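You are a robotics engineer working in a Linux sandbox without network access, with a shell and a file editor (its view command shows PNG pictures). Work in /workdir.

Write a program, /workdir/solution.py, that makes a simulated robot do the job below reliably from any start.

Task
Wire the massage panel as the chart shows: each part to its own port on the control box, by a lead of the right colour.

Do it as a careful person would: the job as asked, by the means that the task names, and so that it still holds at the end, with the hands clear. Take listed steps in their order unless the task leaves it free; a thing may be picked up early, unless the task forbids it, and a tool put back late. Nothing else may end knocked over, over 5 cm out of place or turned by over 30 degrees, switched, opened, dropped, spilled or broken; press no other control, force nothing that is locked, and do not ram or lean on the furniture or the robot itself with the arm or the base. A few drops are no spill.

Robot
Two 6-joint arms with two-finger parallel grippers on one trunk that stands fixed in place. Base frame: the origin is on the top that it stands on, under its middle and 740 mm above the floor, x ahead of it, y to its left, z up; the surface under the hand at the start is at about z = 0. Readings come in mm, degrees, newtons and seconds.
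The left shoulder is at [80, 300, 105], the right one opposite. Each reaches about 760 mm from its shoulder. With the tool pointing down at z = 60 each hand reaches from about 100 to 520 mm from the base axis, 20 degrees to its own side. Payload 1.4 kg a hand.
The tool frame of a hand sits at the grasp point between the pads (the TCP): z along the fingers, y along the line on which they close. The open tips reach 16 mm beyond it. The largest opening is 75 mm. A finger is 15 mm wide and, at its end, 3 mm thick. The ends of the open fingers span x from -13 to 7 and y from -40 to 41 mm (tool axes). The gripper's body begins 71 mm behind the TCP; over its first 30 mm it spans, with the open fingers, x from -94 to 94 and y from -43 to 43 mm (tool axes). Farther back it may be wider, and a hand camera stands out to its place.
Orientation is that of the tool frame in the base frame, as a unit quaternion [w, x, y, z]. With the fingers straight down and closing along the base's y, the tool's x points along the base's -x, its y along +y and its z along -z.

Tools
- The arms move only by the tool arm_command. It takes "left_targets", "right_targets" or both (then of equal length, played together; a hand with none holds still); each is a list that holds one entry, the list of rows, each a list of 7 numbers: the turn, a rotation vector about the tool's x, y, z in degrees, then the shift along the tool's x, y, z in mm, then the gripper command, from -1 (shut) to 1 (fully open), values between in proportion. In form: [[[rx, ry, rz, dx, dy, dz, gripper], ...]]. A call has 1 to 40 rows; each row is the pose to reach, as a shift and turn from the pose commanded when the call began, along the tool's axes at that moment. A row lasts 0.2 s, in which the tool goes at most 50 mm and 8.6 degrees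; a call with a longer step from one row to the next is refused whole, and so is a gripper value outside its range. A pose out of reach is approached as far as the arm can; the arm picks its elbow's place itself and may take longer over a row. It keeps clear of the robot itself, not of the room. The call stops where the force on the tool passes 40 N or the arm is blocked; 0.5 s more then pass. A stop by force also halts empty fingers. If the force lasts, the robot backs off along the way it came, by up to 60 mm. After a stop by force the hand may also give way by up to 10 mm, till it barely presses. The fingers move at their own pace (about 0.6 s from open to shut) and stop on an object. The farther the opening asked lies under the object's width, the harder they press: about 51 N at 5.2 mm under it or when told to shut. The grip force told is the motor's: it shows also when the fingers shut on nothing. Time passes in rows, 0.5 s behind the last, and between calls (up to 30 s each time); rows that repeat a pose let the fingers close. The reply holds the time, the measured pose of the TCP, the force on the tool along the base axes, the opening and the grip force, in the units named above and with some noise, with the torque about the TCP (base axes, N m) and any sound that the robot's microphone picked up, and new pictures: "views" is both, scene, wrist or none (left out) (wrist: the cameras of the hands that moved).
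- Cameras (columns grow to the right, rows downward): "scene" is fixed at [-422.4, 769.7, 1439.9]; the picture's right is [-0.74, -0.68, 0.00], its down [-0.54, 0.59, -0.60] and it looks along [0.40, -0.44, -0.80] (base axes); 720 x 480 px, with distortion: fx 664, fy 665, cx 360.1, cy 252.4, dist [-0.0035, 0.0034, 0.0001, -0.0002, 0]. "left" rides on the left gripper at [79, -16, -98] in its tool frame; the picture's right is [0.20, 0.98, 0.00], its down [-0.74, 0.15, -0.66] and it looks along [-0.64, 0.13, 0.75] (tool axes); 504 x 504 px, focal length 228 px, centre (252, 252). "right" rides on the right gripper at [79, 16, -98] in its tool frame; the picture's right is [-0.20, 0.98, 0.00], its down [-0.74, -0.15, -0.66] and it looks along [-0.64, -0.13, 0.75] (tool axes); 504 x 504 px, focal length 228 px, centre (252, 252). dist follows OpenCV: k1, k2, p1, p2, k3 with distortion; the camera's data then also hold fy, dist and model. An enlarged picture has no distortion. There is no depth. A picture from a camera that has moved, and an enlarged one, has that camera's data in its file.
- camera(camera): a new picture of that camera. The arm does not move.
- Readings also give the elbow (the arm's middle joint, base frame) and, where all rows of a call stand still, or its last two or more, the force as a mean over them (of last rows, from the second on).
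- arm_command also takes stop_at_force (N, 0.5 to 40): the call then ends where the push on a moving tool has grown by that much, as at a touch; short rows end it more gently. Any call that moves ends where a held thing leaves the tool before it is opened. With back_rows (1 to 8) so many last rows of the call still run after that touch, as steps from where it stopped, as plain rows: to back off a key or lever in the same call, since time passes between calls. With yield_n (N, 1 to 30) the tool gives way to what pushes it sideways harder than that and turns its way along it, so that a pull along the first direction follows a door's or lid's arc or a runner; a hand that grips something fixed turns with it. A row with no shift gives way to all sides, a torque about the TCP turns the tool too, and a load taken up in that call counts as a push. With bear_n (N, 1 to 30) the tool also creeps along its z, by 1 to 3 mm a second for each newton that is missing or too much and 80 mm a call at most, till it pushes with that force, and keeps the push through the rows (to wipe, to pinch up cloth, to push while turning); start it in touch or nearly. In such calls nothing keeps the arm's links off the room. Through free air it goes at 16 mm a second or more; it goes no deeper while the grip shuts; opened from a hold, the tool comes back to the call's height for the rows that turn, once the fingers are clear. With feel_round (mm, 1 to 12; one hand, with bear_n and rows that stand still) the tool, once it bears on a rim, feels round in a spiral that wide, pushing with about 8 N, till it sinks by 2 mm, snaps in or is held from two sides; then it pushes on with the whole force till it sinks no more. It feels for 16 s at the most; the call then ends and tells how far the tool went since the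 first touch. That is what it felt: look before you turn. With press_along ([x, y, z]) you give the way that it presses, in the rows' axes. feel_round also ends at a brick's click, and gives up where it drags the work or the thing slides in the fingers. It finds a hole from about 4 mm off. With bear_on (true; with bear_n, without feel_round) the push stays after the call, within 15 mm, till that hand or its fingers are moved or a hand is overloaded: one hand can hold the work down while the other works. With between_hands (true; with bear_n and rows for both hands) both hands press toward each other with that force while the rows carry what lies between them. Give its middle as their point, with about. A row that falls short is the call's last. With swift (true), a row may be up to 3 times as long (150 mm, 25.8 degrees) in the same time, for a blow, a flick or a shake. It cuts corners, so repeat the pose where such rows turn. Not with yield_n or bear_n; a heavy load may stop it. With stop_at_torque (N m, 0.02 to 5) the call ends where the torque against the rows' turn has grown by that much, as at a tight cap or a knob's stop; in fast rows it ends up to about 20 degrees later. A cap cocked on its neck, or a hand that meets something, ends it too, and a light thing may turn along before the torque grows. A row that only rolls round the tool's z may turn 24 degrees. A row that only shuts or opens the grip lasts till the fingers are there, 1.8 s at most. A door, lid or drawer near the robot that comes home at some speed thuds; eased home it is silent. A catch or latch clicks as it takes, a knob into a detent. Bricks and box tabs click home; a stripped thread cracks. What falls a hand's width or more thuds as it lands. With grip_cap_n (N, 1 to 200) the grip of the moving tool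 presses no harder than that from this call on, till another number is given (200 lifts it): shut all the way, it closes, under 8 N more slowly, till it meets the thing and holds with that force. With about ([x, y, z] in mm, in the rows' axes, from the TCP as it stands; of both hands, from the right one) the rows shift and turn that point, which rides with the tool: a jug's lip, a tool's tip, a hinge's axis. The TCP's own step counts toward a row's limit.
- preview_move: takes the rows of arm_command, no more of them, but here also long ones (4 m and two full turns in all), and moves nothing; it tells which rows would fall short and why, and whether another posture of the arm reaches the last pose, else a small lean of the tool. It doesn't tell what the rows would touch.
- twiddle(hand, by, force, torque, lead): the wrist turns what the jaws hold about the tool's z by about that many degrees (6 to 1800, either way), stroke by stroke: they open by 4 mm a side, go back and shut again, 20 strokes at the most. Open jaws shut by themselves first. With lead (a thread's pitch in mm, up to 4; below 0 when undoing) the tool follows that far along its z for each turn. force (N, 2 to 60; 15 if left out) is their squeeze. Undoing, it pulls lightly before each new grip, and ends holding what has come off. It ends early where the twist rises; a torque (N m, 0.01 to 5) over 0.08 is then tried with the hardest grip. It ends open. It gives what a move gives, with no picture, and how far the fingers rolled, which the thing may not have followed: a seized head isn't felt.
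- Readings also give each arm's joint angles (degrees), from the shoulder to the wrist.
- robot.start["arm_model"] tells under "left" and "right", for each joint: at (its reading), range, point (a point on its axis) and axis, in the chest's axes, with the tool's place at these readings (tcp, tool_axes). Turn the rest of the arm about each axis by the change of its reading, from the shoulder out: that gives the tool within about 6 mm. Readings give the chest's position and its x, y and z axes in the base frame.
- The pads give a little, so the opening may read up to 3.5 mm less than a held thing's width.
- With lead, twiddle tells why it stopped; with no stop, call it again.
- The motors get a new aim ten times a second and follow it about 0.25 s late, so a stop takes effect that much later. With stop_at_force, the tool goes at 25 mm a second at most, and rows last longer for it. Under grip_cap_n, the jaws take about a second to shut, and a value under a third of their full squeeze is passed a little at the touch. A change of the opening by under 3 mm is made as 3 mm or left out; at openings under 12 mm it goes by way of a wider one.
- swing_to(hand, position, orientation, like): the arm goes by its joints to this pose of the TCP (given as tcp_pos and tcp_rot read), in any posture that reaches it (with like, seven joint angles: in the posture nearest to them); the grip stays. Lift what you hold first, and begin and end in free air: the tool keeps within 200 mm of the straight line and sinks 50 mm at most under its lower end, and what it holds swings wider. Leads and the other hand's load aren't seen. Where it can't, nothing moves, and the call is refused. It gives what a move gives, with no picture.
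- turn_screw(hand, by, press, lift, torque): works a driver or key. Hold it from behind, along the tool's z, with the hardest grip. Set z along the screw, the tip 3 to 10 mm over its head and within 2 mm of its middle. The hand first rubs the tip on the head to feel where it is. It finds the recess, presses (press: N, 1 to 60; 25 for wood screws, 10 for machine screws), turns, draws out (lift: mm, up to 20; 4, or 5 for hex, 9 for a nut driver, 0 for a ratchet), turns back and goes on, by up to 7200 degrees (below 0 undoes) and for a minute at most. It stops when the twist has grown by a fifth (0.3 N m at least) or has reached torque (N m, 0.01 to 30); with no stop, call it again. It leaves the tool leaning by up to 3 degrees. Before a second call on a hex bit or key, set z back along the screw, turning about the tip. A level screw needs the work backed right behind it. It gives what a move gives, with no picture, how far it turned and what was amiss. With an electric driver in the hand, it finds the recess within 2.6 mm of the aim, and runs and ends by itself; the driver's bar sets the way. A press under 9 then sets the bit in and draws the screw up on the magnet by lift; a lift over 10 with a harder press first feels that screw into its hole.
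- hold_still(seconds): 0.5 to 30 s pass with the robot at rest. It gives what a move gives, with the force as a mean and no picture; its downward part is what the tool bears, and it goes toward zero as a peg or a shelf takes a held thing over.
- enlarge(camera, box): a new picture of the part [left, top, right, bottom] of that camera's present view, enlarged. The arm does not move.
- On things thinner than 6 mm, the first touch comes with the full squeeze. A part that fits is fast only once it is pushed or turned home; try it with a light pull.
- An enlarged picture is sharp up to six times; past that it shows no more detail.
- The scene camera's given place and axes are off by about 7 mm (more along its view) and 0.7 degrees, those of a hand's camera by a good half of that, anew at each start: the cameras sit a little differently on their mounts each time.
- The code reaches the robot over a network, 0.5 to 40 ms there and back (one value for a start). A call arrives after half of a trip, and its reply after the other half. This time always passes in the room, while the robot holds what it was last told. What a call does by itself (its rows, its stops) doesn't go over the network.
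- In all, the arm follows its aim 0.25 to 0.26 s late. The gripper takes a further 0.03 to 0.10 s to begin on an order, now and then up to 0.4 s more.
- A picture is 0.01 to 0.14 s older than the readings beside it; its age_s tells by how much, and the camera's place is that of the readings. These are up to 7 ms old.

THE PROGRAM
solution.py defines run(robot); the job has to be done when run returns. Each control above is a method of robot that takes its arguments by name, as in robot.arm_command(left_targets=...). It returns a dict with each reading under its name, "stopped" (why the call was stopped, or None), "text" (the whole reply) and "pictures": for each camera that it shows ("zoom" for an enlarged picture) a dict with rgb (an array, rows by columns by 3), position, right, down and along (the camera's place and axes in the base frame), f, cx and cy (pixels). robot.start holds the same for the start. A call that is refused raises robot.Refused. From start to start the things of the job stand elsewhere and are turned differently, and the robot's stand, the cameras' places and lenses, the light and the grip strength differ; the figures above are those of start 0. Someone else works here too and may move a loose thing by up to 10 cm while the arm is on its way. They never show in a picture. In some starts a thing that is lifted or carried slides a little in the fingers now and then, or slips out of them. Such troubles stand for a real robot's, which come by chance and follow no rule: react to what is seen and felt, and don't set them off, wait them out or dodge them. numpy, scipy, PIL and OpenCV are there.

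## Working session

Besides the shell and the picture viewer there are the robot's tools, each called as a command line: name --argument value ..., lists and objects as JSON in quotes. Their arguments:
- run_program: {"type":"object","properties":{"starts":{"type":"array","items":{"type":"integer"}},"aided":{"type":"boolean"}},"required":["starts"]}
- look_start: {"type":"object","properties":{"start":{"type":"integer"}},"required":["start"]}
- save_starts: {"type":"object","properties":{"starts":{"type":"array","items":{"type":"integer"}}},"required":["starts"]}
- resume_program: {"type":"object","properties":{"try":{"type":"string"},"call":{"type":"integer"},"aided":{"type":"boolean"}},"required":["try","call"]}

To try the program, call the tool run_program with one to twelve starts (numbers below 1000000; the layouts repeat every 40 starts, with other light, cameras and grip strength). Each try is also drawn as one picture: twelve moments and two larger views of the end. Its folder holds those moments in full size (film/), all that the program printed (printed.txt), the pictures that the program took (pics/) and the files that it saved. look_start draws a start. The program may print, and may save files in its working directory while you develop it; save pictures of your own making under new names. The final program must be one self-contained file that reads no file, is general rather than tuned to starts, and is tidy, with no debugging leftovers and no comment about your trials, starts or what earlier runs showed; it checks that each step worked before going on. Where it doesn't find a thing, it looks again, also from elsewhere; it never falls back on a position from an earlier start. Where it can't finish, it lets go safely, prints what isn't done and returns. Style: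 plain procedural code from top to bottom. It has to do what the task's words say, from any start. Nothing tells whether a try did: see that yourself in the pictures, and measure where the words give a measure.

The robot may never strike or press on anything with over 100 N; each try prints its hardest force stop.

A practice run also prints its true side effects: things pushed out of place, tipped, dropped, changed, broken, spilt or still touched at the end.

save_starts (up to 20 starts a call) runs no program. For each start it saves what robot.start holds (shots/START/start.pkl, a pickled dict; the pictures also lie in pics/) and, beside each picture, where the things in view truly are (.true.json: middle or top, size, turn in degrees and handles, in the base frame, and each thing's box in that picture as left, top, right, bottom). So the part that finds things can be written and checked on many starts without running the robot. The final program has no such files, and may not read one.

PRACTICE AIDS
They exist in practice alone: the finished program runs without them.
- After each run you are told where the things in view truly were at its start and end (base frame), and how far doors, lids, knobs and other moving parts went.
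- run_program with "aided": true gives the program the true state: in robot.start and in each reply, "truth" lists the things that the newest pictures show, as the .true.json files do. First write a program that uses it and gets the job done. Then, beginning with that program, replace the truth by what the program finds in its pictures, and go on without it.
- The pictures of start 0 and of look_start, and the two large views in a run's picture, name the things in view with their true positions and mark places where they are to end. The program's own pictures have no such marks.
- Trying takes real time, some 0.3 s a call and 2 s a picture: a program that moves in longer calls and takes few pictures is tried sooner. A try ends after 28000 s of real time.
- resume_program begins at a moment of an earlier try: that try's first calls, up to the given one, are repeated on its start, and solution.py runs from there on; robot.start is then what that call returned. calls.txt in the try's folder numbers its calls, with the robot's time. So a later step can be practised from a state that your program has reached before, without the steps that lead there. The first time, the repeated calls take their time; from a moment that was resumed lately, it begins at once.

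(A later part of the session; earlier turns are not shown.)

```bash
cd /workdir/src && cat p1.py
```

```text
"""Wire the massage panel: each part to its own port on the control box.

Lengths are in mm and angles in degrees. Once the panel has been found, places are given in
its frame: the origin on the table under its middle, x away from the robot, z up. The panel
stands loose; if it shifts, the frame goes with it, and `job.room` tells where the table then is.
"""
import re
from itertools import product
from types import SimpleNamespace

import cv2
import numpy as np
from scipy.optimize import least_squares
from scipy.spatial.transform import Rotation

# The panel and its chart: lead colour, port on the box, socket on the part.
WIRING = {
    "BATT": ("yellow", (-25, 36), (-101, -40)),
    "HAND": ("blue", (-25, 0), (-101, 40)),
    "M1": ("grey", (11, 48), (80, 145)),
    "M2": ("grey", (11, 16), (80, -145)),
    "M3": ("grey", (11, -16), (-80, 145)),
    "HEAT": ("red", (-25, -36), (95, 0)),
    "M4": ("grey", (11, -48), (-80, -145)),
}
# The side of the panel (left 1, right -1) on which the search for a lead begins.
USUAL_SIDE = {"red": 1, "blue": -1}
# By the side it comes from, the turn of the second yellow plug that lets the slack fall clear of the sockets.
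SLACK_TURN = {"left": -60, "right": -15}
PANEL_TOP, SOCKET_TOP, MOTOR_RADIUS = 10.0, 36.0, 23.0
SOCKETS = np.array([(*xy, SOCKET_TOP) for _, *ends in WIRING.values() for xy in ends])
MOTORS = [np.array([x, y, SOCKET_TOP]) for x in (-80, 80) for y in (-145, 145)]
# Rounded blocks as seen from above: middle, half length and width without the rounding, radius, top.
BLOCKS = [((-6, 0), (86, 143), 40, PANEL_TOP), ((-8, 0), (44, 66), 0, SOCKET_TOP),
          *((middle, (20, 30), 0, SOCKET_TOP) for middle in ((89, 0), (-105, 40), (-105, -40))),
          *((motor[:2], (0, 0), MOTOR_RADIUS, SOCKET_TOP) for motor in MOTORS)]
CHART_FOOT, CHART_HALF_WIDTH = 150.0, 225.0

# The arms: link lengths, joint ranges, and the hand's shape in tool axes.
UPPER_ARM, FOREARM, ELBOW_BEND, WRIST_LINK = 264.0, 252.3, 13.77, 74.0
WRIST_TO_TCP = np.array([44.0, 0.0, 166.4])
# The elbow is kept well bent, as a stretched arm tells forces badly.
JOINT_LOW = np.array([-145, -88, 39, -88, -88, -118])
JOINT_HIGH = np.array([145, 118, 175, 88, 88, 118])
PAD = np.array([-2.5, 0.0, 10.5])
HAND_SHAPE = np.array([(x, side * y, z) for side in (-1, 1) for x, y, z in (
    (7, 20, -10), (-26, 20, -4), (-45, 25, -25), (-70, 30, -38), (-97, 35, -48), (7, 35, -50),
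    (-94, 43, -71), (-30, 43, -71), (30, 43, -71), (86, 28, -97), (99, 28, -113),
    (86, 0, -97), (-97, 0, -60), (-85, 35, -190), (10, 35, -190))])
# Likely size of an arm's errors: joint zeros, place of its base, turn and shift of its camera.
ERROR_SPREAD = np.array([2, .4, .6, 3, 3, 3, 15, 15, 6, .4, .4, .4, 4, 4, 4])
# Heights of the pads: over the seated plugs, over the wired leads, with a whole lead hanging,
# and with that lead over the wired ones.
LOW_HEIGHT, SAFE_HEIGHT, CARRY_HEIGHT, CROSSING_HEIGHT = 108.0, 210.0, 300.0, 400.0
OPEN_GAP, NARROW_GAP = 28.0, 19.0
# The hand's least tilt while it holds a plug upright.
LEAST_TILT = 17
UP = np.array([0.0, 0.0, 1.0])


# ---------------------------------------------------------------- geometry

def unit(v):
    return np.asarray(v, float) / np.linalg.norm(v)


def wrap(angle):
    return (angle + 180) % 360 - 180


def heading(azimuth):
    return np.array([np.cos(np.radians(azimuth)), np.sin(np.radians(azimuth)), 0.0])


def azimuth_of(v):
    return np.degrees(np.arctan2(v[1], v[0]))


def span(a, b):
    """Distance between two places as seen from above."""
    return np.hypot(a[0] - b[0], a[1] - b[1])


def at_height(point, z):
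    return np.array([point[0], point[1], z], float)


def turn(axis, angle):
    """Rotation about the x (0), y (1) or z (2) axis."""
    i, j = (axis + 1) % 3, (axis + 2) % 3
    R = np.eye(3)
    R[i, i] = R[j, j] = np.cos(np.radians(angle))
    R[j, i] = np.sin(np.radians(angle))
    R[i, j] = -R[j, i]
    return R


def from_rotvec(v):
    return cv2.Rodrigues(np.radians(np.asarray(v, float)))[0]


def to_rotvec(R):
    return Rotation.from_matrix(R).as_rotvec(degrees=True)


def pose(R, p):
    T = np.eye(4)
    T[:3, :3], T[:3, 3] = R, p
    return T


def invert(T):
    return pose(T[:3, :3].T, -T[:3, :3].T @ T[:3, 3])


def apply(T, points):
    return np.asarray(points, float) @ T[:3, :3].T + T[:3, 3]


def hand_pose(point, azimuth, tilt, held=PAD):
    """Tool pose that has the tool's point `held` at `point`.

    The fingers point down, the camera stands toward `azimuth`, and `tilt` lowers the camera.
    """
    R = turn(2, azimuth) @ turn(1, tilt) @ turn(0, 180)
    return pose(R, np.asarray(point, float) - R @ held)


def ground(points, border=0.0):
    """Height of the panel and its parts under the points, each part widened by `border`."""
    height = np.zeros(points.shape[:-1])
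    for middle, half, radius, top in BLOCKS:
        outside = np.linalg.norm((abs(points[..., :2] - middle) - half).clip(0), axis=-1)
        height = np.where(outside <= radius + border, top, height)
    return height


def to_chart(job, points):
    """How far the points lie before or beside the chart, which leans back from its foot."""
    x, y, z = apply(invert(job.room), points).T
    return np.maximum(CHART_FOOT + .15 * z - x, abs(y) - CHART_HALF_WIDTH)


def clearance(job, T):
    """Room between the hand, fingertips apart, and the panel, the seated plugs and the chart."""
    points = apply(T, HAND_SHAPE)
    height = ground(points, 6)
    for socket in job.seated:
        over_plug = np.linalg.norm(points[:, :2] - socket, axis=1) < 18
        height[over_plug & (HAND_SHAPE[:, 2] < -20)] = SOCKET_TOP + 28
    return min((points[:, 2] - height).min(), to_chart(job, points).min())


# ---------------------------------------------------------------- kinematics

def forward(q, side):
    swivel = turn(2, q[0])
    last = swivel @ turn(1, q[1] + q[2] + q[3])
    wrist = ([60, 300 * side, 105] + 20 * swivel[:, 0]
             + UPPER_ARM * swivel @ turn(1, q[1])[:, 2]
             + FOREARM * swivel @ turn(1, q[1] + q[2] - ELBOW_BEND)[:, 2]
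             + WRIST_LINK * last[:, 2])
    R = last @ turn(0, -q[4]) @ turn(2, q[5])
    return pose(R, wrist + R @ WRIST_TO_TCP)


def inverse(T, side):
    """Joint angles for a tool pose; out of reach, the elbow comes out beyond its range."""
    wrist = T[:3, 3] - T[:3, :3] @ WRIST_TO_TCP - [60, 300 * side, 105]
    swivel = azimuth_of(wrist)
    R = turn(2, -swivel) @ T[:3, :3]
    pitch = np.degrees(np.arctan2(R[0, 2], R[2, 2])) % 360
    yaw = np.degrees(np.arcsin(np.clip(R[1, 2], -1, 1)))
    roll = azimuth_of((turn(0, yaw) @ turn(1, -pitch) @ R)[:, 0])
    out = np.hypot(*wrist[:2]) - 20 - WRIST_LINK * np.sin(np.radians(pitch))
    up = wrist[2] - WRIST_LINK * np.cos(np.radians(pitch))
    cosine = (out ** 2 + up ** 2 - UPPER_ARM ** 2 - FOREARM ** 2) / (2 * UPPER_ARM * FOREARM)
    bend = np.arccos(np.clip(cosine, -1, 1))
    shoulder = np.degrees(np.arctan2(out, up) - np.arctan2(
        FOREARM * np.sin(bend), UPPER_ARM + FOREARM * np.cos(bend)))
    elbow = np.degrees(bend) + ELBOW_BEND
    return np.array([swivel, shoulder, elbow, pitch - shoulder - elbow, yaw, roll])


def read_joints(reply, name, side):
    a = reply[name + "_joint angles"]
    return np.array([-side * a[0], a[1], a[3], a[4], side * (a[5] - 90), -side * a[6]])


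def true_pose(arm, joints, error):
    """Where the tool really is at these joint readings."""
    T = forward(joints + error[:6], arm.side)
    T[:3, 3] += error[6:9]
    return T


def joints_for(arm, T):
    """The joint readings at which the tool really is at T."""
    return inverse(pose(T[:3, :3], T[:3, 3] - arm.error[6:9]), arm.side) - arm.error[:6]


def reach(arm, T):
    """How many degrees the tightest joint has to spare at T."""
    q = joints_for(arm, T)
    return min((q - JOINT_LOW).min(), (JOINT_HIGH - q).min())


def within_range(q):
    """The nearest joint angles that the arm may take; where it can't stretch so far, the hand keeps its turn."""
    bend = max(JOINT_LOW[2] - q[2], 0)
    return (q + bend * np.array([0, -.5, 1, -.5, 0, 0])).clip(JOINT_LOW, JOINT_HIGH)


def clear_of_shoulder(arm, T):
    """True if neither the camera nor the gripper comes too near the arm's own shoulder."""
    q = joints_for(arm, T)
    camera, pads = apply(forward(q, arm.side), [(87, -21 * arm.side, -80), PAD]) - [60, 300 * arm.side, 105]
    return np.linalg.norm(camera) > 82 + .5 * max(-camera[2], 0) and np.hypot(*pads[:2]) > 123 + .33 * abs(q[5])


def base_of(arm):
    return np.array([60, 300 * arm.side, 0]) + arm.error[6:9]


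def faces_panel(arm):
    """True if the arm stands right in front of the panel, with no room to pass between them."""
    return abs(base_of(arm)[1]) < 150


def tool_now(arm):
    return true_pose(arm, read_joints(arm.reply, arm.name, arm.side), arm.error)


def eased_pose(arm, point, azimuth, tilt):
    """Like hand_pose, but leaned outward and turned back as far as the wrist needs."""
    outward = unit((point - base_of(arm)) * [1, 1, 0])
    lean = 0.0
    for _ in range(60):
        R = from_rotvec(lean * np.cross(outward, UP)) @ hand_pose(point, azimuth, tilt)[:3, :3]
        T = pose(R, point - R @ PAD)
        q = joints_for(arm, T)
        if q[3] > JOINT_HIGH[3] - 1 or q[2] < JOINT_LOW[2] + 3:
            lean += 1.5
        elif abs(q[5]) > JOINT_HIGH[5] - 1:
            azimuth -= 1.5 * np.sign(wrap(azimuth - azimuth_of(-outward)))
        else:
            break
    return T


# ---------------------------------------------------------------- moving

def new_arm(robot, name):
    side = 1 if name == "left" else -1
    tool = forward(read_joints(robot.start, name, side), side)
    lens = robot.start["pictures"][name]
    return SimpleNamespace(robot=robot, name=name, side=side, reply=robot.start, aim=tool, grip=1.0,
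                           lens=lens, mount=invert(tool) @ camera_pose(lens), error=np.zeros(15),
                           usual=np.zeros(15), views=[], fingertips=[], table=None, held=None,
                           clicked=False)


def reading(arm, what):
    return arm.reply[arm.name + "_" + what]


def forget_aim(arm):
    """Go on from where the tool has got to, instead of from where it was sent."""
    arm.aim = forward(read_joints(arm.reply, arm.name, arm.side), arm.side)


def send_rows(arm, rows, **options):
    rows = [[float(v) for v in row] + [arm.grip] for row in rows]
    arm.reply = arm.robot.arm_command(**{arm.name + "_targets": [rows]}, **options)
    arm.clicked |= bool(re.search(r"heard:.*snap", arm.reply["text"]))


def move(arm, *poses, step=30.0, **options):
    """Take the tool through the poses, by at most `step` a row, or as near to each as it gets.

    A stop that was not asked for is a setback.
    """
    start, path = arm.aim, []
    for index, T in enumerate(poses):
        goal = forward(within_range(joints_for(arm, T)), arm.side)
        change = invert(start) @ goal
        spin, shift = to_rotvec(change[:3, :3]), change[:3, 3]
        count = int(max(np.linalg.norm(shift) / step, np.linalg.norm(spin) / 8)) + 1
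        path += [(index, start @ pose(from_rotvec(spin * k / count), shift * k / count))
                 for k in range(1, count + 1)]
        start = goal
    for first in range(0, len(path), 20):
        changes = [invert(arm.aim) @ T for _, T in path[first:first + 20]]
        send_rows(arm, [[*to_rotvec(D[:3, :3]), *D[:3, 3]] for D in changes], **options)
        arm.aim = arm.aim @ changes[-1]
        if arm.reply["stopped"]:
            forget_aim(arm)
            if "stop_at_force" in options:
                return
            raise RuntimeError(arm.reply["stopped"])
        short_row = re.search(r"out of reach\D*(\d+)", arm.reply["text"])
        if short_row:
            forget_aim(arm)
            missed = path[first + int(short_row[1]) - 1][0]
            return move(arm, *poses[missed + 1:], step=step, **options)


def settle(arm, T, tolerance=1.0, step=15.0):
    """Bring the tool to T where little holds it back, making up for the give of the joints."""
    for _ in range(3):
        forget_aim(arm)
        move(arm, T, step=step)
        if np.linalg.norm(tool_now(arm)[:3, 3] - T[:3, 3]) < tolerance:
            break


def set_gap(arm, gap):
    arm.grip = 2 * gap / 75 - 1
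    send_rows(arm, [[0] * 6] * 2, grip_cap_n=200)


def squeeze(arm, force=200):
    arm.grip = -1.0
    send_rows(arm, [[0] * 6] * 3, grip_cap_n=force)


def stance(arm):
    """Where the pads are now, with the hand's azimuth and tilt."""
    T = tool_now(arm)
    azimuth = azimuth_of(np.cross(UP, T[:3, 1]))
    return apply(T, PAD), azimuth, -np.degrees(np.arcsin(T[2, 0]))


def twist(arm, point, azimuth):
    """How far the hand is turned from the middle of the wrist's range."""
    return wrap(azimuth - azimuth_of(base_of(arm) - point))


def between(arm, start, goal, share):
    """A stance on the way from one to another, turning the way that the wrist allows."""
    point = start[0] + share * (goal[0] - start[0])
    turned = (1 - share) * twist(arm, *start[:2]) + share * twist(arm, *goal[:2])
    return point, azimuth_of(base_of(arm) - point) + turned, start[2] + share * (goal[2] - start[2])


def glide(arm, *stances, step=35.0):
    """Move through (point, azimuth, tilt) stances in straight lines."""
    forget_aim(arm)
    here, poses = stance(arm), []
    for goal in stances:
        turned = max(abs(twist(arm, *goal[:2]) - twist(arm, *here[:2])), abs(goal[2] - here[2]))
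        count = int(max(np.linalg.norm(goal[0] - here[0]) / (.9 * step), turned / 6)) + 1
        poses += [eased_pose(arm, *between(arm, here, goal, k / count)) for k in range(1, count + 1)]
        here = goal
    move(arm, *poses, step=step)


def rise(arm, height, step):
    point, azimuth, tilt = stance(arm)
    glide(arm, (point + height * UP, azimuth, tilt), step=step)


def travel(arm, goal, height=SAFE_HEIGHT, step=35.0):
    """Go up, across and down to a stance."""
    glide(arm, *[(at_height(point, max(point[2], height)), azimuth, tilt)
                 for point, azimuth, tilt in (stance(arm), goal)], goal, step=step)


def park(arm):
    outward = 30 * arm.side + arm.error[0]
    point = base_of(arm) + 270 * heading(outward) + 230 * UP
    if np.linalg.norm(stance(arm)[0] - point) > 30:
        travel(arm, (point, 180 + outward, 15))


def take_turn(job, arm):
    """Get the other arm out of the way."""
    if job.busy is not arm:
        park(job.busy)
        job.busy = arm
```

```bash
cd /workdir/src && cat p3.py; cat dbg.py; cat n.sh; ls /workdir /workdir/tries* 2>/dev/null | tail -40
```

```text
# ---------------------------------------------------------------- seeing plugs

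# A plug's place is the middle of its body (24 mm long, 12 mm square); its axis points to the pin.
BODY_HALF, RELIEF_END = 12.0, -20.0
PINS = {"grey": (10, 2.75), "red": (10, 2.75), "yellow": (10, 2.75), "blue": (14, 1.75)}
# Body colours against the table's, as log ratios: red to blue, green to the other two.
TINTS = {"grey": (-.1, -.02), "red": (1.05, -.48), "yellow": (1.3, .48), "blue": (-1, -.08)}
GOOD_FIT = .55


def nose(colour):
    """From the middle of a plug's body to the end of its pin."""
    return BODY_HALF + PINS[colour][0]


def plug_axis(azimuth, pitch):
    a, p = np.radians(azimuth), np.radians(pitch)
    return np.stack([np.cos(p) * np.cos(a), np.cos(p) * np.sin(a), -np.sin(p)], axis=-1)


def plug_outline(colour):
    """Points on a plug's outline. Each row: along the axis, across it, in depth, outward along
    the picture of the axis, whether it is on the body's side, the outward normal, and a weight,
    which is below zero where there must be no edge."""
    tip, pin = nose(colour), PINS[colour][1]
    rows = [(tip, u * pin, .6 * pin, 0, 0, 0, 1, 1.5) for u in (-.3, 0, .3)]
    rows += [(-10, u, -4, -2, 0, 0, -1, 1) for u in (-4, -2, 0, 2, 4)]
    rows += [(RELIEF_END, u, -2.3, 0, 0, 0, -1, 1) for u in (-1, 0, 1)]
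    for side in (-1, 1):
        rows += [(s, 0, 0, 0, side, side, 0, 1) for s in np.linspace(-9, 9, 7)]
        rows += [(s, side * pin, 0, 0, 0, side, 0, 1) for s in np.linspace(15.5, tip - 2.5, 4)]
        rows += [(s, side * (5.25 + s / 7.3), 0, 0, 0, side, 0, .7) for s in (-15.5, -17, -18.5)]
        rows += [(s, side * 1.75, 0, 0, 0, side, 0, .5) for s in (-22, -25)]
        rows += [(10, side * u, 4, 2, 0, 0, 1, 1.5) for u in (3.6, 4.3)]
        rows += [(10, 0, 4, k, side, side, 0, -1.5) for k in (4, 6)]
    return np.array(rows, float).T


def plug_scores(picture, image, colour, centres, axes, slack, rolls=0):
    """How well each guess at a plug fits the picture: edges along its outline, and its colours."""
    def normed(v):
        return v / (np.linalg.norm(v, axis=-1, keepdims=True) + 1e-9)

    def dot(a, b):
        return (a * b).sum(axis=-1, keepdims=True)

    def look(points):
        return sample(picture, image, points)

    def place(*terms):
        return sum(np.atleast_2d(amount)[..., None] * way[:, None] for amount, way in terms)

    sight = normed(centres - picture.camera[:3, 3])
    across = normed(np.cross(axes, sight))
    along = np.cross(sight, across)
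    deep = np.cross(across, axes)
    deep *= np.where(dot(deep, along) < 0, -1, 1)
    skew = np.arccos(abs(dot(normed(np.cross(UP, axes)), across)).clip(0, 1)) + np.radians(rolls)
    half_width = 2 + 4 * (abs(np.cos(skew)) + abs(np.sin(skew)))
    s, u, t, k, on_side, out_u, out_k, weight = plug_outline(colour)
    from_behind = (dot(sight, axes) > 0) & (out_k < 0) & (abs(u) < 3)
    t = np.where(from_behind, np.where(s == RELIEF_END, 1.75, 3.4), t)
    edge = centres[:, None] + place((s, axes), (u + on_side * half_width, across), (t, deep), (k, along))

    def contrast(step):
        return np.linalg.norm((look(edge + step) - look(edge - step)) * [1, 2.5, 2.5], axis=-1)

    sharp = (contrast(slack * place((out_u, across), (out_k, along)))
             - .6 * contrast(slack * place((out_k, across), (out_u, along)))).clip(0)
    sharp /= sharp + .2
    groups = (on_side < 0, on_side > 0, s >= 10, (s < 0) & (on_side == 0))
    weakest = np.min([sharp[:, group & (weight > 0)].mean(axis=1) for group in groups], axis=0)

    body = look(centres[:, None] + place((np.repeat([-8, -4, 0, 4, 8], 2), axes), ([-2.5, 2.5] * 5, across)))
    relief = look(centres[:, None] + place(([-16.5, -18], axes), ([-1, -1], deep)))
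    tint = np.array(TINTS[colour])
    off_colour = np.linalg.norm(body[..., 1:] - tint, axis=-1) / (.07 + .45 * np.linalg.norm(tint))
    pin = look(centres[:, None] + place(([16, 17.5, 19], axes)))
    over_relief = [np.clip(part[..., 0].mean(axis=1) - relief[..., 0].mean(axis=1), -.6, .7)
                   for part in (body, pin)]
    return (.7 * sharp @ weight / weight.sum() + .4 * weakest + .15 * sum(over_relief)
            - .3 * (np.linalg.norm(pin[:, 1:, 1:], axis=-1) - .15).clip(0, .6).mean(axis=1)
            - .25 * np.minimum(off_colour ** 2, 2).mean(axis=1) - .4 * body[..., 0].std(axis=1))


def resting_height(centres, azimuth, pitch, roll):
    """Height of the body's middle when a plug rests there with its pin pitched down."""
    p, r = np.radians(pitch), np.radians(roll)
    tips = centres + 20 * plug_axis(azimuth, pitch)
    return np.maximum(ground(centres) + 6 * (abs(np.cos(r)) + abs(np.sin(r))) * np.cos(p) + 9 * abs(np.sin(p)),
                      ground(tips) + 21 * np.sin(p) + 2.5 * np.cos(p))


def discord(earlier, centres, axes):
    """How badly guesses at a plug agree with an earlier sight of it, which tells little of depth."""
    ray, axis = unit(earlier.centre - earlier.eye), plug_axis(earlier.azimuth, earlier.pitch)
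    off = centres - earlier.centre
    return (3 * np.log1p((np.cross(off, ray) ** 2).sum(axis=1) / 3.5 ** 2) + (off @ ray / 12) ** 2
            + (axes @ unit(np.cross(ray, axis)) / .06) ** 2 + ((axes - axis) ** 2).sum(axis=1) / .4 ** 2)


def fit_lying_plug(picture, image, colour, centre, azimuth, pitch, roll=0, earlier=None):
    """Refine a guess. A plug most likely rests on something, lies flat and isn't seen end on."""
    eye = picture.camera[:3, 3]
    sight = (centre - eye) / (eye - centre)[2]

    def placed(x):
        return centre + x[:, :3] * [1, 1, 0] - x[:, 2:3] * sight, plug_axis(x[:, 3], x[:, 4])

    def score(x):
        centres, axes = placed(x)
        afloat = centres[:, 2] - resting_height(centres, x[:, 3], x[:, 4], roll)
        doubt = (np.log1p((afloat / 2) ** 2) + (np.minimum(afloat, 0) / 5) ** 2 + roll / 45
                 + 2 - 2 * np.exp(-(x[:, 4] / (8 + roll / 6)) ** 2) + 40 * (abs(axes @ unit(sight)) - .65).clip(0)
                 + (discord(earlier, centres, axes) if earlier else ((x[:, 4] - pitch) / 15) ** 2))
        return plug_scores(picture, image, colour, centres, axes, .9, roll) - .015 * doubt

    x, fit = climb(score, [0, 0, 0, azimuth, pitch], [1.2, 1.2, 5 if earlier else 2.4, 5, 6])
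    return SimpleNamespace(colour=colour, centre=placed(x[None])[0][0], azimuth=x[3] % 360,
                           pitch=x[4], roll=roll, fit=fit, eye=eye)


def blurred_views(arm, picture, place):
    """The picture's features against the table's, for a coarse and for a fine fit at that place."""
    per_mm = picture.f / np.linalg.norm(picture.camera[:3, 3] - place)
    return [features(picture, max(mm * per_mm, .5)) - arm.table for mm in (1.2, .6)]


def find_again(arm, picture, earlier):
    """The best fit of a plug close to where an earlier picture showed it, on a face or on an edge."""
    coarse, fine = blurred_views(arm, picture, earlier.centre)
    shifts = np.arange(-15, 16, 1.5)
    centres = earlier.centre + np.array([(x, y, 0) for x in shifts for y in shifts])
    plugs = []
    for pitch in (0, 12, 25, 40, 55):
        guesses = []
        for azimuth in earlier.azimuth + np.arange(-32, 33, 8):
            axes = np.tile(plug_axis(azimuth, pitch), (len(centres), 1))
            doubt = discord(earlier, earlier.centre[None], axes[:1])[0]
            scores = plug_scores(picture, coarse, earlier.colour, centres, axes, 1.6) - .005 * doubt
            guesses.append((scores.max(), centres[scores.argmax()], azimuth))
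        _, centre, azimuth = max(guesses, key=lambda guess: guess[0])
        for roll in (0, 45):
            height = resting_height(centre[None], azimuth, pitch, roll)[0]
            guess = on_level(picture, project(picture, centre), height)
            plugs.append(fit_lying_plug(picture, fine, earlier.colour, guess, azimuth, pitch, roll, earlier))
    return max(plugs, key=lambda plug: plug.fit)


def behind_hand(arm, picture, points):
    """Which of the points are hidden by the fingers or lie outside the picture."""
    hidden = np.zeros(picture.rgb.shape[:2], np.uint8)
    half = reading(arm, "finger_gap") / 2
    for side in (-1, 1):
        finger = [(x, side * (half + y), z) for x, y, z in (
            (7, 0, 16), (7, 3, 16), (-8, 0, 16), (-8, 3, 16), (7, 30, -45), (7, 0, -70),
            (7, 30, -70), (-97, 0, -48), (-97, 30, -48))]
        corners = project(picture, apply(picture.tool, finger)).astype(np.int32)
        cv2.fillConvexPoly(hidden, cv2.convexHull(corners), 1)
    pixels = project(picture, points).astype(np.float32).clip(-9, 9999).reshape(-1, 1, 2)
    return cv2.remap(hidden, pixels, None, cv2.INTER_NEAREST, borderValue=1).ravel() > 0


def find_plugs(job, arm, picture, colour, middle, radius, pitches):
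    """The plugs of a colour that lie around `middle`, found from their black strain reliefs."""
    corner = at_height(np.asarray(middle[:2]) - radius, 15.0)
    view = np.log(top_view(picture, corner, (2 * radius, 2 * radius), 1).max(axis=2).clip(0) + 8)
    disc = cv2.getStructuringElement(cv2.MORPH_ELLIPSE, (13, 13))
    view = cv2.GaussianBlur(view, (0, 0), 1.3)
    spots = cv2.morphologyEx(view, cv2.MORPH_CLOSE, disc) - view
    peaks = np.argwhere((spots == cv2.dilate(spots, np.ones((7, 7)))) & (spots > .2))
    places = corner + np.pad(peaks[np.argsort(-spots[tuple(peaks.T)])], ((0, 0), (0, 1)))
    places = places[to_chart(job, places) > 2]
    if not len(places):
        return []
    places = places[~behind_hand(arm, picture, places)][:80]

    coarse, fine = blurred_views(arm, picture, middle)
    azimuths, pitch, length = (a.ravel() for a in np.meshgrid(np.arange(0, 360, 7.5), pitches, [15.5, 18]))
    axes, guesses = plug_axis(azimuths, pitch), []
    for place in places:
        pixel = project(picture, place)
        floor = ground(on_level(picture, pixel, ground(place) + 8))
        centres = on_level(picture, pixel, floor + 6 + .55 * pitch[:, None]) + length[:, None] * axes
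        scores = plug_scores(picture, coarse, colour, centres, axes, 1.6)
        best = scores.argmax()
        guesses.append((scores[best], centres[best], azimuths[best], pitch[best]))
    guesses = [guess for guess in sorted(guesses, key=lambda guess: -guess[0])[:8] if guess[0] > .25]
    plugs = sorted((fit_lying_plug(picture, fine, colour, *guess[1:]) for guess in guesses),
                   key=lambda plug: -plug.fit)
    return [plug for i, plug in enumerate(plugs)
            if plug.fit > GOOD_FIT and not behind_hand(arm, picture, plug.centre)[0]
            and all(span(plug.centre, better.centre) > 14 for better in plugs[:i])]


def held_axis(angle):
    """A held plug's axis in tool axes; `angle` runs from the fingers toward the camera."""
    a = np.radians(angle)
    return np.stack([np.sin(a), 0 * a, np.cos(a)], axis=-1)


def held_plug(colour, angle, ahead, fit=0.0):
    """A plug in the fingers whose middle is `ahead` of the pads', with its tip in tool axes."""
    tip = PAD + (ahead + nose(colour)) * held_axis(angle) - .5 * held_axis(angle + 90)
    return SimpleNamespace(colour=colour, angle=angle, ahead=ahead, fit=fit, tip=tip)


def fit_held_plug(arm, picture, colour, angle, at_wall):
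    """How the plug sits in the fingers, from the edges that run across it.

    Its angle is likely to be near the given one; at a wall, which hides the pin, it has to be.
    """
    eye = true_mount(arm, arm.error)[:3, 3]
    image = features(picture, .3 * picture.f / np.linalg.norm(PAD - eye)) - arm.table
    ahead, angles = (a.ravel() for a in np.meshgrid(np.arange(-8, 18, .2), np.arange(-10., 112)))
    axes, near = held_axis(angles), held_axis(angles + 90)
    centres = PAD + ahead[:, None] * axes - .5 * near
    away = (((centres - eye) * axes).sum(axis=1) > 0)[:, None]
    onward = np.cross([0, 1, 0], unit(PAD - eye))

    def look(along, toward_eye, across, shift=0.0):
        points = centres + along * axes + toward_eye * near + shift * onward
        return sample(picture, image, apply(picture.tool, points[:, None] + np.outer(across, [0, 1, 0])))

    def step(along, toward_eye, across, shift=0.0):
        return look(along, toward_eye, across, shift + .5) - look(along, toward_eye, across, shift - .5)

    def edge(change):
        size = np.linalg.norm(change * [1, 2.5, 2.5], axis=-1)
        return (size / (size + .25)).mean(axis=1)

    def brighter(change):
        return (change[..., 0] / (abs(change[..., 0]) + .25)).mean(axis=1)

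    radius, facing = PINS[colour][1], np.where(away, 1, -1)
    body = np.concatenate([look(s, 6, [-2, 2]) for s in (-9, -5, 0, 5, 9)], axis=1)
    relief = np.concatenate([look(s, 3, [0]) for s in (-15.5, -17, -18.5)], axis=1)
    tint = np.array(TINTS[colour])
    off_colour = np.linalg.norm(body[..., 1:] - tint, axis=-1) / (.12 + .6 * np.linalg.norm(tint))
    tip = step(nose(colour) - .3, .5 * radius * facing, np.array([-.35, 0, .35]) * radius)
    fit = (.7 * edge(tip) * (not at_wall)
           + .5 * edge(step(10, 4 * facing, [-3.7, 3.7], 2))
           + .5 * edge(np.where(away[..., None], step(10, 4, [-2, 0, 2], 2), step(12, radius, [-1, 0, 1])))
           - .5 * edge(look(10, 4, [-2, 0, 2], 1) - look(7, 4, [-2, 0, 2], 1))
           + brighter(np.where(away[..., None], step(-12, 3.6, [-1, 0, 1]), step(-10, 4, [-1, 0, 1], -2)))
           - .6 * brighter(step(RELIEF_END + .3, np.where(away, 1.75, 2.5), [-.6, 0, .6]))
           + .5 * np.clip(np.median(body[..., 0], axis=1) - relief[..., 0].max(axis=1), -1, .7)
           - .5 * np.minimum(off_colour ** 2, 2).mean(axis=1))
    surprise = (angles - angle) ** 2
    best = np.argmax(fit - (surprise / 2500 if at_wall else np.minimum(surprise / 900, .15)))
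    return held_plug(colour, angles[best], ahead[best], fit[best])


def find_pin_offset(picture, held):
    """How far the held plug's pin stands to the side of the middle between the fingers."""
    image, radius = features(picture, 1), PINS[held.colour][1]
    offsets = np.arange(-1.5, 1.6, .1)
    pin = held.tip - np.outer(np.linspace(2.5, PINS[held.colour][0] - 3, 5), held_axis(held.angle))

    def edge(across):
        inner, outer = (sample(picture, image, apply(picture.tool, pin + np.outer(offsets + y, [0, 1, 0])[:, None]))
                        for y in (across - .35, across + .35))
        size = np.linalg.norm(inner - outer, axis=-1)
        return (size / (size + .15)).mean(axis=1)

    left, right = edge(-radius), edge(radius)
    return offsets[np.argmax(left + right + np.minimum(left, right) - (offsets / 5) ** 2)]


def holding(arm):
    return 8.5 < reading(arm, "finger_gap") < 17


def see_held_plug(arm, angle, at_wall=False):
    if not holding(arm):
        raise RuntimeError("the plug is not in the fingers")
    picture = take_picture(arm, apply(tool_now(arm), PAD + 5 * held_axis(angle)), 3.6)
    held = fit_held_plug(arm, picture, arm.held.colour, angle, at_wall)
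    held.tip[1] = 0 if at_wall else find_pin_offset(picture, held)
    return held


def measure_plug(arm):
    """Measure how the plug sits in the fingers, lifting the hand where something hides it.

    An earlier measurement stands unless a good view tells otherwise.
    """
    likely, arm.held.fit = arm.held.angle, min(arm.held.fit, 1.75)
    for lift in (0, 15, 15):
        if lift:
            rise(arm, lift, 10)
        arm.held = max(arm.held, see_held_plug(arm, likely), key=lambda held: held.fit)
        if arm.held.fit > 1.85:
            break
    if arm.held.fit < 1.4:
        raise RuntimeError("the plug is not to be seen in the fingers")
    if not (-6.5 < arm.held.ahead < 14 and arm.held.angle < 109):
        raise RuntimeError("the plug sits badly in the fingers")


# ---- development only
import pickle, sys, copy
np.set_printoptions(precision=1, suppress=True, linewidth=170, legacy='1.25')
LOG=[]; TRUTH=[None]; CALLS=[0]; ROBOT=[None]
class Spy:
    def __init__(s,r): s.r=r; s.start=r.start; s.Refused=r.Refused; ROBOT[0]=s
    def __getattr__(s,n):
        f=getattr(s.r,n)
        def g(**k):
            o=f(**k); CALLS[0]+=1
            if o.get('pictures'): TRUTH[0]=o.get('truth')
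            if o.get('stopped'): note('STOP',o['stopped'])
            if 'out of reach' in o['text']: note('  short',[l[55:] for l in o['text'].split('\n') if 'out of reach' in l],sys._getframe(4).f_code.co_name)
            if 'heard' in o['text'] and 'feel_round' not in k: note([l for l in o['text'].split('\n') if 'heard' in l])
            return o
        return g
NOTES=open('notes.txt','w')
def fmt(a):
    if isinstance(a,SimpleNamespace): return '{'+' '.join(f'{k}={fmt(v)}' for k,v in vars(a).items() if k not in('picture','arm','colour','tip','eye'))+'}'
    if isinstance(a,(list,tuple)): return '['+' '.join(fmt(v) for v in a)+']'
    if isinstance(a,np.ndarray): return '('+' '.join('%.1f'%v for v in a.ravel())+')'
    if isinstance(a,(float,np.floating)): return '%.2f'%a if abs(a)<1.5 else '%.1f'%a
    return str(a)
TROUBLES=[0]
class Enough(Exception): pass
def note(*a):
    print(CALLS[0],*map(fmt,a),file=NOTES,flush=True); TROUBLES[0]+=a[0]=='TROUBLE' if isinstance(a[0],str) else 0
_tp=take_picture
def take_picture(arm,*a,**k):
    p=_tp(arm,*a,**k); q=SimpleNamespace(**{x:y for x,y in vars(p).items() if x!='rgb'})
    q.truth=[t for t in TRUTH[0] or [] if 'plug' in t['name']]; q.error=arm.error.copy(); q.arm=arm.name; q.mount=arm.mount; q.table=arm.table; q.call=CALLS[0]; q.gap=reading(arm,'finger_gap')
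    q.tag=sys._getframe(1).f_code.co_name; q.by=sys._getframe(2).f_code.co_name; LOG.append(q); pickle.dump(LOG,open('log.pkl','wb'))
    return p
_sh=fit_held_plug
def fit_held_plug(arm,picture,colour,angle,*a):
    h=_sh(arm,picture,colour,angle,*a); c=h.tip-nose(colour)*held_axis(h.angle); LOG[-1].held=(colour,angle,c,h.angle); LOG[-1].args=a; LOG[-1].by=sys._getframe(2).f_code.co_name; pickle.dump(LOG,open('log.pkl','wb'))
    C=np.mean([a.error[6:9] for a in JOB[0].arms],0)*[1,1,0]; P=apply(picture.tool,c)
    t=[t for t in LOG[-1].truth if np.linalg.norm(t['centre']+C-P)<25]
    note('  held',h,'tilt %.1f'%np.degrees(np.arccos(-(picture.tool[:3,:3]@held_axis(h.angle))[2])),[x.get('tilt') for x in t]); return h
_fp=find_plugs
def find_plugs(job,arm,picture,colour,middle,radius,pitch):
    o=_fp(job,arm,picture,colour,middle,radius,pitch); LOG[-1].found=(colour,middle,radius,pitch,o); pickle.dump(LOG,open('log.pkl','wb')); note(' look',arm.name,middle,o); return o
_fa=find_again
def find_again(arm,picture,earlier):
    o=_fa(arm,picture,earlier); LOG[-1].found=(earlier.colour,earlier,0,0,[o]); pickle.dump(LOG,open('log.pkl','wb')); return o
JOB=[None]; PEEK=[]
def peek(arm,P):
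    if not PEEKING: return
    if not PEEK: PEEK.append(ROBOT[0].camera(camera='scene')['pictures']['scene'])
    s=PEEK[0]; d=np.array([0,P[1]*.6,110])-arm.error[6:9]-s['position']; z=d@s['along']; u=s['cx']+s['f']*(d@s['right'])/z; v=s['cy']+s['f']*(d@s['down'])/z; h=260*s['f']/z
    ROBOT[0].enlarge(camera='scene',box=[int(max(0,u-h*1.3)),int(max(0,v-h)),int(min(720,u+h*1.3)),int(min(480,v+h))]); SCENES.append(CALLS[0]); pickle.dump(SCENES,open('scenes.pkl','wb'))
SCENES=[]
def seat_check(arm,place):
    picture=take_picture(arm,place+10*UP,3.6); h=fit_held_plug(arm,picture,arm.held.colour,arm.held.angle,True); LOG[-1].place=place; LOG[-1].before=arm.held; pickle.dump(LOG,open('log.pkl','wb'))
    foot=apply(picture.tool,h.tip-PINS[h.colour][0]*held_axis(h.angle)); ring=find_ring(picture,place)
    off=on_level(picture,project(picture,foot),SOCKET_TOP)-ring; back=unit((place-picture.camera[:3,3])*[1,1,0])
    return off@back, foot[2]-SOCKET_TOP
FORCED=[]
def FORCE(lead):
    if lead.name in UNPLUG and lead.name not in FORCED: FORCED.append(lead.name); note('FORCED UNPLUG'); return True
def checkpoint(job,*name):
    JOB[0]=job; note('=====',*name,'t',job.busy.reply['t'])
    every=list({id(a):a for a in job.arms+[job.busy]}.values())
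    for a in every: a.robot=None; a.reply={k:v for k,v in a.reply.items() if k not in('pictures','truth')}; a.lens=dict(a.lens)
    pickle.dump(job,open(f'job{CALLS[0]}.pkl','wb'))
    for a in every: a.robot=ROBOT[0]
    if TROUBLES[0]>=LIMIT or name[0]==UPTO: raise Enough
_run=run
def run(robot):
    try: run2(robot)
    except Enough: print('enough')
def run2(robot):
    robot=Spy(robot)
    if not RESUME: return _run(robot)
    job=pickle.load(open(f'/workdir/runs/{RESUME[0]}/job{RESUME[1]}.pkl','rb')); CALLS[0]=RESUME[1]
    for a in job.arms+[job.busy]: a.robot=robot
    wire(job); print([l.name for l in unwired(job)])
#!/bin/bash
# n.sh RUN [from to]: short notes
awk -v a=${2:-0} -v b=${3:-99999} '$1>=a && $1<=b' /workdir/runs/$1/notes.txt | grep -v ' ring \| push \| plans \| probe \| fitting \|held {' | sed 's/centre=//g; s/azimuth/az/g; s/the \(left\|right\) tool//; s/stopped in row//' | cut -c1-200
/workdir:
__pycache__
dev
pics
runs
shots
solution.py
src
start0
```

```bash
cd /workdir/src && ls ../runs | tail -30; grep -n "TROUBLE\|=====" ../runs/041*76*/notes.txt | tail -30
```

```text
039_start29
039_start45
039_start47
039_start48
039_start86
039_start9
040_start139
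040_start143
040_start30
040_start31
040_start32
040_start33
040_start34
040_start35
040_start36
040_start37
040_start38
040_start39
041_start110
041_start114
041_start30
041_start33
041_start34
041_start36
041_start37
041_start38
041_start39
041_start70
041_start74
041_start76
2:47 ===== BATT 0 t 74.7
36:100 ===== BATT 1 t 148.2
67:153 ===== HAND 0 t 222.4
97:203 ===== HAND 1 t 297.9
129:258 ===== M1 0 t 373.9
159:304 ===== M1 1 t 439.2
170:325 TROUBLE the plug sits badly in the fingers
172:334 ===== M1 1 t 486.4
201:383 ===== M2 0 t 553.3
231:431 ===== M2 1 t 624.4
265:489 ===== M3 0 t 702.1
295:543 ===== M3 1 t 783.0
334:605 ===== HEAT 0 t 865.2
366:657 ===== HEAT 1 t 943.1
400:721 ===== M4 0 t 1038.7
414:757 TROUBLE no grey lead is in reach
416:763 ===== M4 0 t 1140.3
430:801 TROUBLE no grey lead is in reach
432:807 ===== M4 0 t 1244.0
```

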